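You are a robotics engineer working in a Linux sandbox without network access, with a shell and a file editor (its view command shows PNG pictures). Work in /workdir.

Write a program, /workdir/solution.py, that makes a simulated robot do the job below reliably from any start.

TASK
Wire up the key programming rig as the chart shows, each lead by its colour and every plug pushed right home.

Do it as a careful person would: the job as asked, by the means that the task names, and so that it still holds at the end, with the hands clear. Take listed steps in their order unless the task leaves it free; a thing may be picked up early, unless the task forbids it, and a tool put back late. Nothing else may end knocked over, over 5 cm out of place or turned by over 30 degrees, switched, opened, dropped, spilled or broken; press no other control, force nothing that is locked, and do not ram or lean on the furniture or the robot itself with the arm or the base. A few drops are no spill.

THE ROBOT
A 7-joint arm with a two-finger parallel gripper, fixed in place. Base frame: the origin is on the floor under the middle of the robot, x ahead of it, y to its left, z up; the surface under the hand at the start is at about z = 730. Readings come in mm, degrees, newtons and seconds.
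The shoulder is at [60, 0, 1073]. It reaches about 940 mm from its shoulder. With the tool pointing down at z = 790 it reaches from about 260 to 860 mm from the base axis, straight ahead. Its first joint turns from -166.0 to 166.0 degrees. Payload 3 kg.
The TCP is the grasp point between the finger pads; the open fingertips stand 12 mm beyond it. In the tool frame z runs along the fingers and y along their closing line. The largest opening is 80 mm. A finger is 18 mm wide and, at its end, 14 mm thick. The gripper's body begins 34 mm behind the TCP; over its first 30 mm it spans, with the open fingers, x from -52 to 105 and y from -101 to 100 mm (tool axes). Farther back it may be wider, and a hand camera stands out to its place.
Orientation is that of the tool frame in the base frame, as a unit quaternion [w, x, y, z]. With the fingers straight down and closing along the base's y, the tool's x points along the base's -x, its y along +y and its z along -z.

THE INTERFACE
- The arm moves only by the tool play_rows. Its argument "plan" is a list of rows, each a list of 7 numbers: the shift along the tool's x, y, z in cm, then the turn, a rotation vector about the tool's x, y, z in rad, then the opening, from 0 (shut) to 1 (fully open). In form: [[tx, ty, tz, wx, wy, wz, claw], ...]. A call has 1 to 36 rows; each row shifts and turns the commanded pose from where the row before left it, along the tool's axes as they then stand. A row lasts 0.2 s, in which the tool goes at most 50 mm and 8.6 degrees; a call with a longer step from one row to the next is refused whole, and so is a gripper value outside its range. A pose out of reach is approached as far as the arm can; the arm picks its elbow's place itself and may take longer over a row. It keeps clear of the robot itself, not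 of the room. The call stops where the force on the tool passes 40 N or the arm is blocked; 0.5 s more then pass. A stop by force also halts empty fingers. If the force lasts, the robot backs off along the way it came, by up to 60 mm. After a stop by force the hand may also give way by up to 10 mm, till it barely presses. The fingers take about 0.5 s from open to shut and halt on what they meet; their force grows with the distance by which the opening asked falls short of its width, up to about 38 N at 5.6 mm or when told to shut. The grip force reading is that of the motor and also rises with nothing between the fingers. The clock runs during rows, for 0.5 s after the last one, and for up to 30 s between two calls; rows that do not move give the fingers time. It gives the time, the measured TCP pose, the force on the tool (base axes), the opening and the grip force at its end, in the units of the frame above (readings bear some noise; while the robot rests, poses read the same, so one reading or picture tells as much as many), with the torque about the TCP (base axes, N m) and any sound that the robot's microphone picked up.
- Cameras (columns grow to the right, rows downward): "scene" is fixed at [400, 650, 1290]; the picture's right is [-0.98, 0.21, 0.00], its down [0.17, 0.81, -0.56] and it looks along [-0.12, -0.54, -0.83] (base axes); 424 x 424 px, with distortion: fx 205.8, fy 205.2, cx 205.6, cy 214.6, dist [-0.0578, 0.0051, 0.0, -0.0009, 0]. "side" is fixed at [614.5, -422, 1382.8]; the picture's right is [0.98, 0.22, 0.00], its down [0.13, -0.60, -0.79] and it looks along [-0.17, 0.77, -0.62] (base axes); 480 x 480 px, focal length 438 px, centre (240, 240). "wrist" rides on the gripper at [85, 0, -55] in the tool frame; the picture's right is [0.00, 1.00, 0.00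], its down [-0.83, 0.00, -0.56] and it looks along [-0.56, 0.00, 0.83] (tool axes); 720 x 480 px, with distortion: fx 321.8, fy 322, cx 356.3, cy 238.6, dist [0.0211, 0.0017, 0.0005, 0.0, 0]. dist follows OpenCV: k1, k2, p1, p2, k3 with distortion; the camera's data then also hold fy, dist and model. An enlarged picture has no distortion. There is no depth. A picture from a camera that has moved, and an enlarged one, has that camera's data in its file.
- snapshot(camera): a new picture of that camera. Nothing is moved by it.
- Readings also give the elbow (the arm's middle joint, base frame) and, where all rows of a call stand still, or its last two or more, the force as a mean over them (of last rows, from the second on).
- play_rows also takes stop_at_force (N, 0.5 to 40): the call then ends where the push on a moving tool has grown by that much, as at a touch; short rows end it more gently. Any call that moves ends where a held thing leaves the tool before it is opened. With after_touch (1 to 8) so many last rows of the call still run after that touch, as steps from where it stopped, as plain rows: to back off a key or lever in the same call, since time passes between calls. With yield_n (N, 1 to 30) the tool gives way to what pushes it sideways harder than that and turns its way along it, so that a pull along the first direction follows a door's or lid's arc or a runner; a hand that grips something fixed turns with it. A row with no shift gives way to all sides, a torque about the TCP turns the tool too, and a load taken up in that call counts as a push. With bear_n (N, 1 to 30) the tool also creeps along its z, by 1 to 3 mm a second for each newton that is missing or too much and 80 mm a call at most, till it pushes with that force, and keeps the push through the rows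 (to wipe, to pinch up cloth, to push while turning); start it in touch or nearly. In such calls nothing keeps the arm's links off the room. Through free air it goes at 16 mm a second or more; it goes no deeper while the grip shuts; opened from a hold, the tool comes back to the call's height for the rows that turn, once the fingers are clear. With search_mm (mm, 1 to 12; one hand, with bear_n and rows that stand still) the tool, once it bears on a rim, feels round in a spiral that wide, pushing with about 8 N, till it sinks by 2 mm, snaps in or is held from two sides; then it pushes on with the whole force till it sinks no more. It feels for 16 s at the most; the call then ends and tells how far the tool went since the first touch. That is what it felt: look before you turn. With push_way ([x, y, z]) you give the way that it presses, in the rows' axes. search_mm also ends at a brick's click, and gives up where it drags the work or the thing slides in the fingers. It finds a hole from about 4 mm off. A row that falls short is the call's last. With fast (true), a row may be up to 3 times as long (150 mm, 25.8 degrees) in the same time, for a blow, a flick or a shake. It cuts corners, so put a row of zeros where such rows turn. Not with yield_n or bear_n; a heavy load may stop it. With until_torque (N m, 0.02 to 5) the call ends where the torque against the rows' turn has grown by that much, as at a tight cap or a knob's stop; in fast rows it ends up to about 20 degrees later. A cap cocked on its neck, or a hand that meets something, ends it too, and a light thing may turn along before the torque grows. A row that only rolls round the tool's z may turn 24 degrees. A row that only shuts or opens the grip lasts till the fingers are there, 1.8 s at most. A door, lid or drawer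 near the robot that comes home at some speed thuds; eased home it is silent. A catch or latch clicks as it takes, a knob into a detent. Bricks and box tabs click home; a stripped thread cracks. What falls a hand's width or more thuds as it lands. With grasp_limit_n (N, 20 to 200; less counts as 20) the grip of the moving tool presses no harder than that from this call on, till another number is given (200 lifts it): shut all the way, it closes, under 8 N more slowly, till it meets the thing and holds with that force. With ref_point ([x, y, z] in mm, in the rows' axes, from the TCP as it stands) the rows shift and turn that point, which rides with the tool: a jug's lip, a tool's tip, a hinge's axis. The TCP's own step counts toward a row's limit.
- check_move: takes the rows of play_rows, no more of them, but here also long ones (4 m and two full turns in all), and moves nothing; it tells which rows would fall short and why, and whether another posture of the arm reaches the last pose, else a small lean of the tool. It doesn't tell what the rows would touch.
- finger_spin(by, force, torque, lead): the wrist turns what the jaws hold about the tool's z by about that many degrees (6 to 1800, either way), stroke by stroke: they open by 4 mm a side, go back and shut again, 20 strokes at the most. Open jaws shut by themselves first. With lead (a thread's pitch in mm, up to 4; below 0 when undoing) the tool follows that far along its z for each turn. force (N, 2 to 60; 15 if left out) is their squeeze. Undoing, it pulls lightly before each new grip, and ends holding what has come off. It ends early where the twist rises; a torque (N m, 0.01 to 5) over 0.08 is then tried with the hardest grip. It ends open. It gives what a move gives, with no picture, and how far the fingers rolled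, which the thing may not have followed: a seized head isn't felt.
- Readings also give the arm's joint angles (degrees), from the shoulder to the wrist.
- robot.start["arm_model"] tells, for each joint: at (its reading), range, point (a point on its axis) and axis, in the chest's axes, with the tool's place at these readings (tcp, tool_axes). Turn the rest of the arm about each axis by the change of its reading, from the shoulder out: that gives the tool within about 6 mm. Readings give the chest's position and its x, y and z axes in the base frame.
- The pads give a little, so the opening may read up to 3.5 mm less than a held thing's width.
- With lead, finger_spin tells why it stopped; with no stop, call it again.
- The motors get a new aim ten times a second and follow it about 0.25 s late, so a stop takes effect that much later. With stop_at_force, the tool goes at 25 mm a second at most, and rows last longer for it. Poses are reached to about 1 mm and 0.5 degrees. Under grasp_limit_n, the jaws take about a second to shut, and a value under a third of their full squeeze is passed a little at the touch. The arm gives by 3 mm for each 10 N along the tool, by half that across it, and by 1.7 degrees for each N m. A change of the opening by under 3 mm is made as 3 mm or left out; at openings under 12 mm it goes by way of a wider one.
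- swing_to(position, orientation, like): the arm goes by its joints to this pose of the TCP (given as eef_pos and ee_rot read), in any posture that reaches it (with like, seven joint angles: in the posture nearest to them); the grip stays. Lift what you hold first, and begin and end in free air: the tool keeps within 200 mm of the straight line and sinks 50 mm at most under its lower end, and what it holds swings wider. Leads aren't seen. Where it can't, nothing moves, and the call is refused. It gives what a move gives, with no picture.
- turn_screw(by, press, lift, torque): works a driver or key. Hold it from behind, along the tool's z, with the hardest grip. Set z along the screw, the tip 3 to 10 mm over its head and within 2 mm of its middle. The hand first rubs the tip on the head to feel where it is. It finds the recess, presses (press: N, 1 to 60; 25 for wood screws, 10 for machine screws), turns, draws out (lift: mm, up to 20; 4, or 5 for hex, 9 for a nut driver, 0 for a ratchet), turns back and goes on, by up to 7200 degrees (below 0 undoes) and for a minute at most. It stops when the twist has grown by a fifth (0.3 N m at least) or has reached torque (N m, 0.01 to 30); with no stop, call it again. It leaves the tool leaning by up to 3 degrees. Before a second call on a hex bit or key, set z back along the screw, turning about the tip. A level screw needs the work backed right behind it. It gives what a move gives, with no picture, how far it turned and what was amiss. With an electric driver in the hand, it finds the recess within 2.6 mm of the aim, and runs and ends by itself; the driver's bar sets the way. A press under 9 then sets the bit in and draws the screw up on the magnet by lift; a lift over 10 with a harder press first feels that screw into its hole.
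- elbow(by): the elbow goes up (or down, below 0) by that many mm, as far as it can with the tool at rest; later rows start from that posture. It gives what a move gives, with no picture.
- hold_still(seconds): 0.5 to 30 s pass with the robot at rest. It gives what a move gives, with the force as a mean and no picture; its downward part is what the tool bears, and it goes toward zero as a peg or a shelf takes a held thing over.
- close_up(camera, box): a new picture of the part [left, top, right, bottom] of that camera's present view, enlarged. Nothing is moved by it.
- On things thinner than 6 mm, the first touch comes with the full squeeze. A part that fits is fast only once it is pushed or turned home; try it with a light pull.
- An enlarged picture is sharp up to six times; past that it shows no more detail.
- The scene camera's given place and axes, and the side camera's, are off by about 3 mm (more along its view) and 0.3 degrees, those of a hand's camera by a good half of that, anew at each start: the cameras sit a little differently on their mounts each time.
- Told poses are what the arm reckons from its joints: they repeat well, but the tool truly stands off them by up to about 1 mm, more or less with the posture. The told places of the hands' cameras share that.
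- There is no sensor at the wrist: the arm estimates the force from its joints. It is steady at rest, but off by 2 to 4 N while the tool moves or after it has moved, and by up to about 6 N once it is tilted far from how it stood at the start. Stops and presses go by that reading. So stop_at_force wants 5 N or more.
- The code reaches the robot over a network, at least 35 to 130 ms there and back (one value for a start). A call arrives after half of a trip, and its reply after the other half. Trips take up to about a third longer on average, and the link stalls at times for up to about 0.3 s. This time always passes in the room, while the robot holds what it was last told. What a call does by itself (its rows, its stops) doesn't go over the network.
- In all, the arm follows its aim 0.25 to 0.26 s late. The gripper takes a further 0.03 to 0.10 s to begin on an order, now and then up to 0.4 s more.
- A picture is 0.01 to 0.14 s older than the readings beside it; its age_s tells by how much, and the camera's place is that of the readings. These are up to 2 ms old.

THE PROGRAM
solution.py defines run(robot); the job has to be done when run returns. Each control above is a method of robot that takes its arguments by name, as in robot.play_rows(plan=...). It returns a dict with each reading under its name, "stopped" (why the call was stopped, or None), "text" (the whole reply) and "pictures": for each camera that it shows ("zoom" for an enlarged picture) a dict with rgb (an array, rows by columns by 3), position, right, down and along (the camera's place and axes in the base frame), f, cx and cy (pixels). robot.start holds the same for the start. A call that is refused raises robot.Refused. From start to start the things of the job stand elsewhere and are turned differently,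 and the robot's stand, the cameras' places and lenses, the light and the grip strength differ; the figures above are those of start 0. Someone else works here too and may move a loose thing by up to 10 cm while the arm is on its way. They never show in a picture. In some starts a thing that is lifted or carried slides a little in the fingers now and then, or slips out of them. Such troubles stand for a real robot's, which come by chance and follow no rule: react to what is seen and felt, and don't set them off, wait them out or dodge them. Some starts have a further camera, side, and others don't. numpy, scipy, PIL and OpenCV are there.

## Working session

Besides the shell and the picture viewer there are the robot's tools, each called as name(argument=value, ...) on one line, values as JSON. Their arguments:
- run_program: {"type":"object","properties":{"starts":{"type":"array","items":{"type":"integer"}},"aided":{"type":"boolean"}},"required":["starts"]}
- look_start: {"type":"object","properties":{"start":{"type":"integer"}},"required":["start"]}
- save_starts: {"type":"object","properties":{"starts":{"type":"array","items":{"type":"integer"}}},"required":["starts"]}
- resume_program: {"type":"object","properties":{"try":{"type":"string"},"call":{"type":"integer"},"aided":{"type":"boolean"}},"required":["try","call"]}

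Start 0 reads:
time: 0.0
eef_pos: [242.8, 417.3, 1064.2]
ee_rot: [0.0, 0.0, 1.0, 0.001]
force: [0.0, 0.0, 0.0]
torque: [0.0, 0.0, 0.0]
opening: 79.9
grip_force: 0.0
joint angles: [65.6, -15.3, 0.7, 136.5, 0.3, 58.7, 66.1]
elbow: [57.0, -3.2, 1399.9]
chest position: [-0.0, 0.1, 1073.0]
chest axes: [[1.0, 0.0002, 0.0], [-0.0002, 1.0, 0.0], [0.0, 0.0, 1.0]]
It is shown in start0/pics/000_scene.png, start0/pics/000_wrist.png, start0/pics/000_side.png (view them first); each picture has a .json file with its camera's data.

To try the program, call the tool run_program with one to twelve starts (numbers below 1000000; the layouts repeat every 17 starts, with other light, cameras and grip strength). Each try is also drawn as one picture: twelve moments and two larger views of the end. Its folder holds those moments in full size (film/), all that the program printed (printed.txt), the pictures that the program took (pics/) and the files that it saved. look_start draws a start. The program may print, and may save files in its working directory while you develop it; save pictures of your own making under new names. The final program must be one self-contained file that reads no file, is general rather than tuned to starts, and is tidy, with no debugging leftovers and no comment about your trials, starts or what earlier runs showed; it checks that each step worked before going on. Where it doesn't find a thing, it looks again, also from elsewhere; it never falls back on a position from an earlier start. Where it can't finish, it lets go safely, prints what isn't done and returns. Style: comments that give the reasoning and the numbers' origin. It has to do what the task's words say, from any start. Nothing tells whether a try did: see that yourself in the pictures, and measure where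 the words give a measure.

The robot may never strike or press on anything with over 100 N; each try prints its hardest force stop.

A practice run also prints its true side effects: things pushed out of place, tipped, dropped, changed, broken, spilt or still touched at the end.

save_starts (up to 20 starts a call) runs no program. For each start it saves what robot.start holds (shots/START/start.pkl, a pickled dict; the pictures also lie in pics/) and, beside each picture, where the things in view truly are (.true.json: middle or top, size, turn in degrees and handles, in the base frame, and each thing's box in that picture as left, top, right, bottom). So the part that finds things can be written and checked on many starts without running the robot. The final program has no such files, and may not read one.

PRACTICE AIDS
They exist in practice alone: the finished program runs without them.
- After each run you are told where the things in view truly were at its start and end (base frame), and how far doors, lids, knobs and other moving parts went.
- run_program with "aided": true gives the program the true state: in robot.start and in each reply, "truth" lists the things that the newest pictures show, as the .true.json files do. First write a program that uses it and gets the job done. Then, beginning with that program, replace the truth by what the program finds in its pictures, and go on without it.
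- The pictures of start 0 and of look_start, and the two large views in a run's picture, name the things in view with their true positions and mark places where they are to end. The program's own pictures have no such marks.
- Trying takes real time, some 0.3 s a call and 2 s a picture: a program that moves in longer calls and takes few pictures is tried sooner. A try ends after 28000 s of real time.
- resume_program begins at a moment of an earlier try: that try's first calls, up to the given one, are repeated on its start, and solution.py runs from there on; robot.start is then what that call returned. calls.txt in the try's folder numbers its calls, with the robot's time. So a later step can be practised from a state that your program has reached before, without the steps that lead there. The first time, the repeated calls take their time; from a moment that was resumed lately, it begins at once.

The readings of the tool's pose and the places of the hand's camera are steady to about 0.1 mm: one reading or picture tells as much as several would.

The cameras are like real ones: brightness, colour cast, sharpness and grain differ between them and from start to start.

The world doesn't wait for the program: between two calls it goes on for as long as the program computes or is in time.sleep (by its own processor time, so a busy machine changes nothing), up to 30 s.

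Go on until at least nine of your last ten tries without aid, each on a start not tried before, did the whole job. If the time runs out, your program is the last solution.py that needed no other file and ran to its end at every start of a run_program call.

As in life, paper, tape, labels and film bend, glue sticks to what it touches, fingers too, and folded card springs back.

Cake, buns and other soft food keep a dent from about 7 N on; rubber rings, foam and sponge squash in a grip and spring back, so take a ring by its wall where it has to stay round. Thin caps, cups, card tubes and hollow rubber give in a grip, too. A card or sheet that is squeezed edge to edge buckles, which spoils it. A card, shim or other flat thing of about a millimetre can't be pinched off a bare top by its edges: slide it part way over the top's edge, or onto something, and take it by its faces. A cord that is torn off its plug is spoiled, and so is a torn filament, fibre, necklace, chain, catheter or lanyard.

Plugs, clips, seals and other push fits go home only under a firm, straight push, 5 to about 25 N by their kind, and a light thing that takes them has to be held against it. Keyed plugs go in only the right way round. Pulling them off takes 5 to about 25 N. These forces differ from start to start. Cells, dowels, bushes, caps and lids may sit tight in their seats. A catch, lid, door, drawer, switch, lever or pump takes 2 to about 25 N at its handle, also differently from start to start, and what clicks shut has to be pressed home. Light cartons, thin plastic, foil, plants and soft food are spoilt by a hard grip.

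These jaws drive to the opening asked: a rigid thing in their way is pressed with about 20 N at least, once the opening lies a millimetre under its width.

```bash
cd /workdir; ls -laR . | head -50; for f in start0/pics/*.json; do echo $f; cat $f; echo; done; nproc; free -g; python3 -V; pip list 2>/dev/null
```

```text
.:
total 16
drwxr-xr-x  4 agent agent 4096 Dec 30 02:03 .
drwxr-xr-x 22 root  root  4096 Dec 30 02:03 ..
drwxr-xr-x  2 agent agent 4096 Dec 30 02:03 pics
drwxr-xr-x  3 agent agent 4096 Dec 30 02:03 start0

./pics:
total 8
drwxr-xr-x 2 agent agent 4096 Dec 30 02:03 .
drwxr-xr-x 4 agent agent 4096 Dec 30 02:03 ..

./start0:
total 12
drwxr-xr-x 3 agent agent 4096 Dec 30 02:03 .
drwxr-xr-x 4 agent agent 4096 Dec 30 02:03 ..
drwxr-xr-x 2 agent agent 4096 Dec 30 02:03 pics

./start0/pics:
total 1192
drwxr-xr-x 2 agent agent   4096 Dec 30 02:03 .
drwxr-xr-x 3 agent agent   4096 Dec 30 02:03 ..
-rw-r--r-- 1 agent agent    272 Jan  1  1970 000_scene.json
-rw-r--r-- 1 agent agent 276706 Jan  1  1970 000_scene.png
-rw-r--r-- 1 agent agent    196 Jan  1  1970 000_side.json
-rw-r--r-- 1 agent agent 370051 Jan  1  1970 000_side.png
-rw-r--r-- 1 agent agent    267 Jan  1  1970 000_wrist.json
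-rw-r--r-- 1 agent agent 546139 Jan  1  1970 000_wrist.png
start0/pics/000_scene.json
{"position": [400.0, 650.0, 1290.0], "right": [-0.9778, 0.2097, 0.0], "down": [0.1742, 0.8123, -0.5566], "along": [-0.1167, -0.5442, -0.8308], "f": 205.8, "cx": 205.6, "cy": 214.6, "fy": 205.2, "dist": [-0.0578, 0.0051, 0.0, -0.0009, 0], "model": "radial", "age_s": 0.036}
start0/pics/000_side.json
{"position": [614.5, -422.0, 1382.8], "right": [0.9766, 0.2153, 0.0], "down": [0.1325, -0.6011, -0.7881], "along": [-0.1696, 0.7697, -0.6155], "f": 438.1, "cx": 240.0, "cy": 240.0, "age_s": 0.089}
start0/pics/000_wrist.json
{"position": [157.1, 416.8, 1119.3], "right": [-0.0008, 1.0, 0.0009], "down": [0.8264, 0.0002, 0.5632], "along": [0.5632, 0.0012, -0.8264], "f": 321.8, "cx": 356.3, "cy": 238.6, "fy": 322.0, "dist": [0.0211, 0.0017, 0.0005, 0.0, 0], "model": "radial", "age_s": 0.031}
2
               total        used        free      shared  buff/cache   available
Mem:               3           0           3           0           0           3
Swap:              0           0           0
Python 3.13.15
```

View /workdir/start0/pics/000_scene.png

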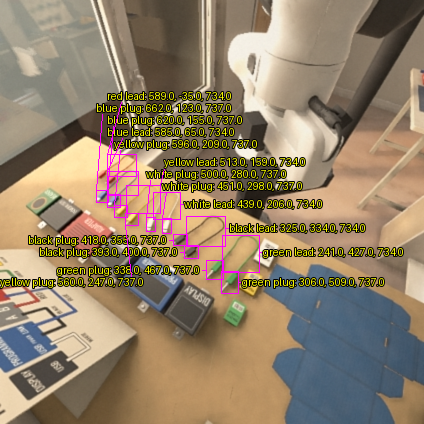

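View /workdir/start0/pics/000_wrist.png

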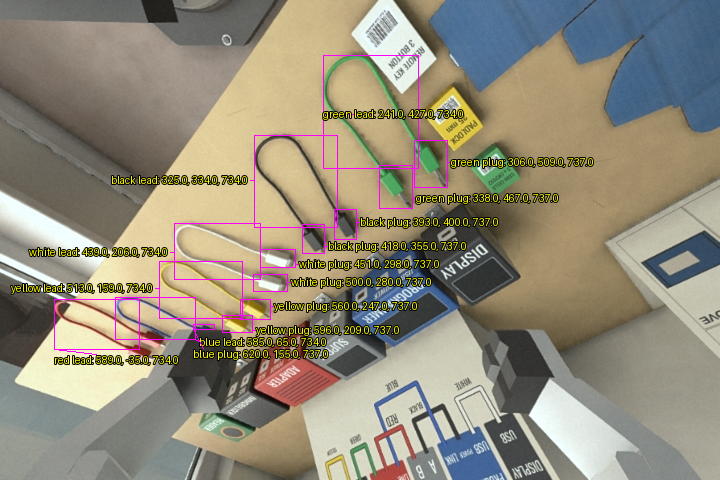

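View /workdir/start0/pics/000_side.png

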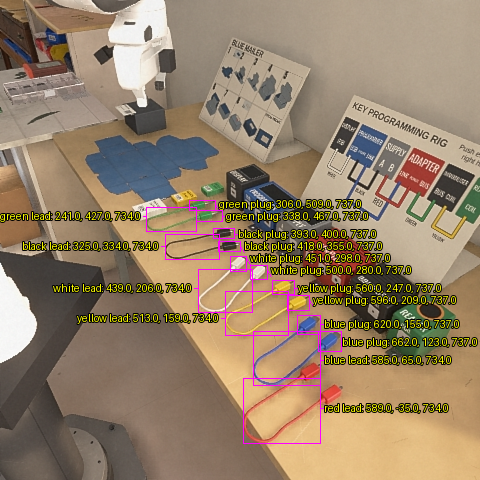

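save_starts(starts=[0,1,2,3,4,5,6,7,8,9,10,11,12,13,14,15,16])

```text
shots/0: start.pkl, pics/000_scene.true.json, pics/000_wrist.true.json, pics/000_side.true.json
shots/1: start.pkl, pics/000_scene.true.json, pics/000_wrist.true.json, pics/000_side.true.json
shots/2: start.pkl, pics/000_scene.true.json, pics/000_wrist.true.json, pics/000_side.true.json
shots/3: start.pkl, pics/000_scene.true.json, pics/000_wrist.true.json, pics/000_side.true.json
shots/4: start.pkl, pics/000_scene.true.json, pics/000_wrist.true.json, pics/000_side.true.json
shots/5: start.pkl, pics/000_scene.true.json, pics/000_wrist.true.json, pics/000_side.true.json
shots/6: start.pkl, pics/000_scene.true.json, pics/000_wrist.true.json, pics/000_side.true.json
shots/7: start.pkl, pics/000_scene.true.json, pics/000_wrist.true.json, pics/000_side.true.json
shots/8: start.pkl, pics/000_scene.true.json, pics/000_wrist.true.json, pics/000_side.true.json
shots/9: start.pkl, pics/000_scene.true.json, pics/000_wrist.true.json, pics/000_side.true.json
shots/10: start.pkl, pics/000_scene.true.json, pics/000_wrist.true.json, pics/000_side.true.json
shots/11: start.pkl, pics/000_scene.true.json, pics/000_wrist.true.json, pics/000_side.true.json
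shots/12: start.pkl, pics/000_scene.true.json, pics/000_wrist.true.json, pics/000_side.true.json
shots/13: start.pkl, pics/000_scene.true.json, pics/000_wrist.true.json, pics/000_side.true.json
shots/14: start.pkl, pics/000_scene.true.json, pics/000_wrist.true.json, pics/000_side.true.json
shots/15: start.pkl, pics/000_scene.true.json, pics/000_wrist.true.json, pics/000_side.true.json
shots/16: start.pkl, pics/000_scene.true.json, pics/000_wrist.true.json, pics/000_side.true.json
```

```bash
cd /workdir; ls shots/0 shots/0/pics; cat shots/0/pics/000_side.true.json; echo; python3 -c "
import pickle
d=pickle.load(open('shots/0/start.pkl','rb'))
for k,v in d.items():
    if k=='pictures':
        for c,p in v.items(): print(c,{a:(b if a!='rgb' else b.shape) for a,b in p.items()})
    else: print(k,v)
"; python3 -c "
import cv2,scipy,numpy,PIL;print(cv2.__version__,scipy.__version__,numpy.__version__,PIL.__version__)"; python3 -c "import torch"; python3 -c "import sklearn"; python3 -c "import matplotlib"; which gcc g++ cc; fc-list | head
```

```text
shots/0:
pics
start.pkl

shots/0/pics:
000_scene.json
000_scene.png
000_scene.true.json
000_side.json
000_side.png
000_side.true.json
000_wrist.json
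000_wrist.png
000_wrist.true.json
{"time_s": 0.0, "things": [{"name": "green lead", "centre": [241.0, 427.0, 734.0], "corners": [[311.0, 447.0, 737.0], [279.0, 488.0, 737.0], [191.0, 418.0, 732.0], [219.0, 381.0, 732.0]], "top_z": 738.0, "box": [146, 207, 196, 231]}, {"name": "green plug", "centre": [306.0, 509.0, 737.0], "size": [17.0, 15.0, 72.0], "yaw": -53.0, "tilt": 90, "foot_top_z": [730.0, 745.0], "box": [189, 200, 215, 210]}, {"name": "green plug", "centre": [338.0, 467.0, 737.0], "size": [17.0, 15.0, 72.0], "yaw": -53.0, "tilt": 90, "foot_top_z": [730.0, 745.0], "box": [196, 210, 222, 221]}, {"name": "black lead", "centre": [325.0, 334.0, 734.0], "corners": [[397.0, 343.0, 737.0], [372.0, 389.0, 737.0], [274.0, 332.0, 732.0], [296.0, 292.0, 732.0]], "top_z": 738.0, "box": [165, 234, 219, 259]}, {"name": "black plug", "centre": [393.0, 400.0, 737.0], "size": [17.0, 15.0, 52.0], "yaw": -61.0, "tilt": 90, "foot_top_z": [730.0, 745.0], "box": [213, 228, 234, 238]}, {"name": "black plug", "centre": [418.0, 355.0, 737.0], "size": [17.0, 15.0, 52.0], "yaw": -61.0, "tilt": 90, "foot_top_z": [730.0, 745.0], "box": [218, 241, 240, 251]}, {"name": "white lead", "centre": [439.0, 206.0, 734.0], "corners": [[442.0, 156.0, 732.0], [491.0, 258.0, 737.0], [442.0, 276.0, 737.0], [399.0, 172.0, 732.0]], "top_z": 738.0, "box": [198, 269, 252, 312]}, {"name": "white plug", "centre": [451.0, 298.0, 737.0], "size": [17.0, 15.0, 51.0], "yaw": -23.0, "tilt": 90, "foot_top_z": [730.0, 745.0], "box": [230, 256, 246, 271]}, {"name": "white plug", "centre": [500.0, 280.0, 737.0], "size": [17.0, 15.0, 51.0], "yaw": -24.0, "tilt": 90, "foot_top_z": [730.0, 745.0], "box": [250, 265, 267, 279]}, {"name": "yellow lead", "centre": [513.0, 159.0, 734.0], "corners": [[494.0, 110.0, 732.0], [578.0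, 190.0, 737.0], [542.0, 228.0, 737.0], [464.0, 138.0, 732.0]], "top_z": 738.0, "box": [225, 291, 288, 335]}, {"name": "yellow plug", "centre": [560.0, 247.0, 737.0], "size": [17.0, 15.0, 56.0], "yaw": -43.0, "tilt": 90, "foot_top_z": [730.0, 745.0], "box": [272, 280, 294, 294]}, {"name": "yellow plug", "centre": [596.0, 209.0, 737.0], "size": [17.0, 15.0, 56.0], "yaw": -44.0, "tilt": 90, "foot_top_z": [730.0, 745.0], "box": [287, 295, 309, 310]}, {"name": "blue lead", "centre": [585.0, 65.0, 734.0], "corners": [[572.0, 15.0, 732.0], [647.0, 103.0, 737.0], [605.0, 134.0, 737.0], [539.0, 37.0, 732.0]], "top_z": 738.0, "box": [253, 331, 320, 385]}, {"name": "blue plug", "centre": [620.0, 155.0, 737.0], "size": [17.0, 15.0, 55.0], "yaw": -37.0, "tilt": 90, "foot_top_z": [730.0, 745.0], "box": [297, 315, 320, 334]}, {"name": "blue plug", "centre": [662.0, 123.0, 737.0], "size": [17.0, 15.0, 55.0], "yaw": -37.0, "tilt": 90, "foot_top_z": [730.0, 745.0], "box": [318, 331, 341, 351]}, {"name": "red lead", "centre": [589.0, -35.0, 734.0], "corners": [[575.0, -85.0, 732.0], [655.0, -4.0, 737.0], [618.0, 32.0, 737.0], [543.0, -55.0, 732.0]], "top_z": 738.0, "box": [243, 378, 320, 443]}]}
stopped None
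text time: 0.0
eef_pos: [242.8, 417.3, 1064.2]
ee_rot: [0.0, 0.0, 1.0, 0.001]
force: [0.0, 0.0, 0.0]
torque: [0.0, 0.0, 0.0]
opening: 79.9
grip_force: 0.0
joint angles: [65.6, -15.3, 0.7, 136.5, 0.3, 58.7, 66.1]
elbow: [57.0, -3.2, 1399.9]
chest position: [-0.0, 0.1, 1073.0]
chest axes: [[1.0, 0.0002, 0.0], [-0.0002, 1.0, 0.0], [0.0, 0.0, 1.0]]
time 0.0
eef_pos [242.8, 417.3, 1064.2]
ee_rot [0.0, 0.0, 1.0, 0.001]
force [0.0, 0.0, 0.0]
torque [0.0, 0.0, 0.0]
opening 79.9
grip_force 0.0
joint angles [65.6, -15.3, 0.7, 136.5, 0.3, 58.7, 66.1]
elbow [57.0, -3.2, 1399.9]
chest position [-0.0, 0.1, 1073.0]
chest axes [[1.0, 0.0002, 0.0], [-0.0002, 1.0, 0.0], [0.0, 0.0, 1.0]]
scene {'position': array([ 400.,  650., 1290.]), 'right': array([-0.9778,  0.2097,  0.    ]), 'down': array([ 0.1742,  0.8123, -0.5566]), 'along': array([-0.1167, -0.5442, -0.8308]), 'f': 205.8, 'cx': 205.6, 'cy': 214.6, 'fy': 205.2, 'dist': array([-0.0578,  0.0051,  0.    , -0.0009,  0.    ]), 'model': 'radial', 'age_s': 0.036, 'rgb': (424, 424, 3)}
wrist {'position': array([ 157.1,  416.8, 1119.3]), 'right': array([-8.e-04,  1.e+00,  9.e-04]), 'down': array([8.264e-01, 2.000e-04, 5.632e-01]), 'along': array([ 0.5632,  0.0012, -0.8264]), 'f': 321.8, 'cx': 356.3, 'cy': 238.6, 'fy': 322.0, 'dist': array([0.0211, 0.0017, 0.0005, 0.    , 0.    ]), 'model': 'radial', 'age_s': 0.031, 'rgb': (480, 720, 3)}
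side {'position': array([ 614.5, -422. , 1382.8]), 'right': array([0.9766, 0.2153, 0.    ]), 'down': array([ 0.1325, -0.6011, -0.7881]), 'along': array([-0.1696,  0.7697, -0.6155]), 'f': 438.1, 'cx': 240.0, 'cy': 240.0, 'age_s': 0.089, 'rgb': (480, 480, 3)}
arm_model {'at': [65.56, -15.29, 0.73, 136.5, 0.28, 58.73, 66.11], 'range': [[-164.0, 164.0], [-99.0, 99.0], [-164.0, 164.0], [6.0, 174.0], [-164.0, 164.0], [-33.0, 179.0], [-209.0, 119.0]], 'point': [[60.0, 0.0, 0.0], [60.0, 0.0, 0.0], [25.5, -75.9, 304.8], [57.5, -3.0, 326.6], [207.3, 336.6, 198.2], [207.3, 336.6, 198.2], [242.9, 417.2, 91.3]], 'axis': [[0.0, 0.0, 1.0], [-0.9104, 0.4137, 0.0], [-0.1091, -0.2401, 0.9646], [-0.9154, 0.4025, -0.0034], [0.3459, 0.7823, -0.5181], [-0.9144, 0.4048, 0.0008], [-0.0003, 0.0014, -1.0]], 'slides': [False, False, False, False, False, False, False], 'tcp': [242.9, 417.4, -8.7], 'tool_axes': [[-1.0, -0.0002, 0.0003], [-0.0002, 1.0, 0.0014], [-0.0003, 0.0014, -1.0]]}
4.12.0 1.16.1 2.3.5 12.3.0Traceback (most recent call last):
  File "<string>", line 1, in <module>
    import torch
ModuleNotFoundError: No module named 'torch'
Traceback (most recent call last):
  File "<string>", line 1, in <module>
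    import sklearn
ModuleNotFoundError: No module named 'sklearn'
Traceback (most recent call last):
  File "<string>", line 1, in <module>
    import matplotlib
ModuleNotFoundError: No module named 'matplotlib'
which: no gcc in (/usr/local/sbin:/usr/local/bin:/usr/sbin:/usr/bin:/sbin:/bin)
which: no g++ in (/usr/local/sbin:/usr/local/bin:/usr/sbin:/usr/bin:/sbin:/bin)
which: no cc in (/usr/local/sbin:/usr/local/bin:/usr/sbin:/usr/bin:/sbin:/bin)
bash: fc-list: command not found
```

```bash
cd /workdir; mkdir -p v; cat > mont.py <<'E'
import sys,cv2,numpy as np
def mont(ims,cols,out,scale=1):
    h=max(i.shape[0] for i in ims); w=max(i.shape[1] for i in ims)
    rows=(len(ims)+cols-1)//cols
    M=np.zeros((rows*h,cols*w,3),np.uint8)
    for k,i in enumerate(ims):
        if i.ndim==2: i=cv2.cvtColor(i,cv2.COLOR_GRAY2BGR)
        M[k//cols*h:k//cols*h+i.shape[0],k%cols*w:k%cols*w+i.shape[1]]=i
    if scale!=1: M=cv2.resize(M,None,fx=scale,fy=scale,interpolation=cv2.INTER_AREA if scale<1 else cv2.INTER_CUBIC)
    cv2.imwrite(out,M)
if __name__=='__main__':
    mont([cv2.imread(f) for f in sys.argv[4:]],int(sys.argv[2]),sys.argv[1],float(sys.argv[3]))
E
python3 mont.py v/side.png 4 1 $(for i in 0 1 2 3 4 5 6 7 8 9 10 11; do echo shots/$i/pics/000_side.png; done)
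python3 mont.py v/scene.png 4 1 $(for i in 0 1 2 3 4 5 6 7 8 9 10 11; do echo shots/$i/pics/000_scene.png; done)
python3 mont.py v/wrist.png 3 0.9 $(for i in 0 1 2 3 4 5 6 7 8 9 10 11; do echo shots/$i/pics/000_wrist.png; done)
```

```text
(no output)
```

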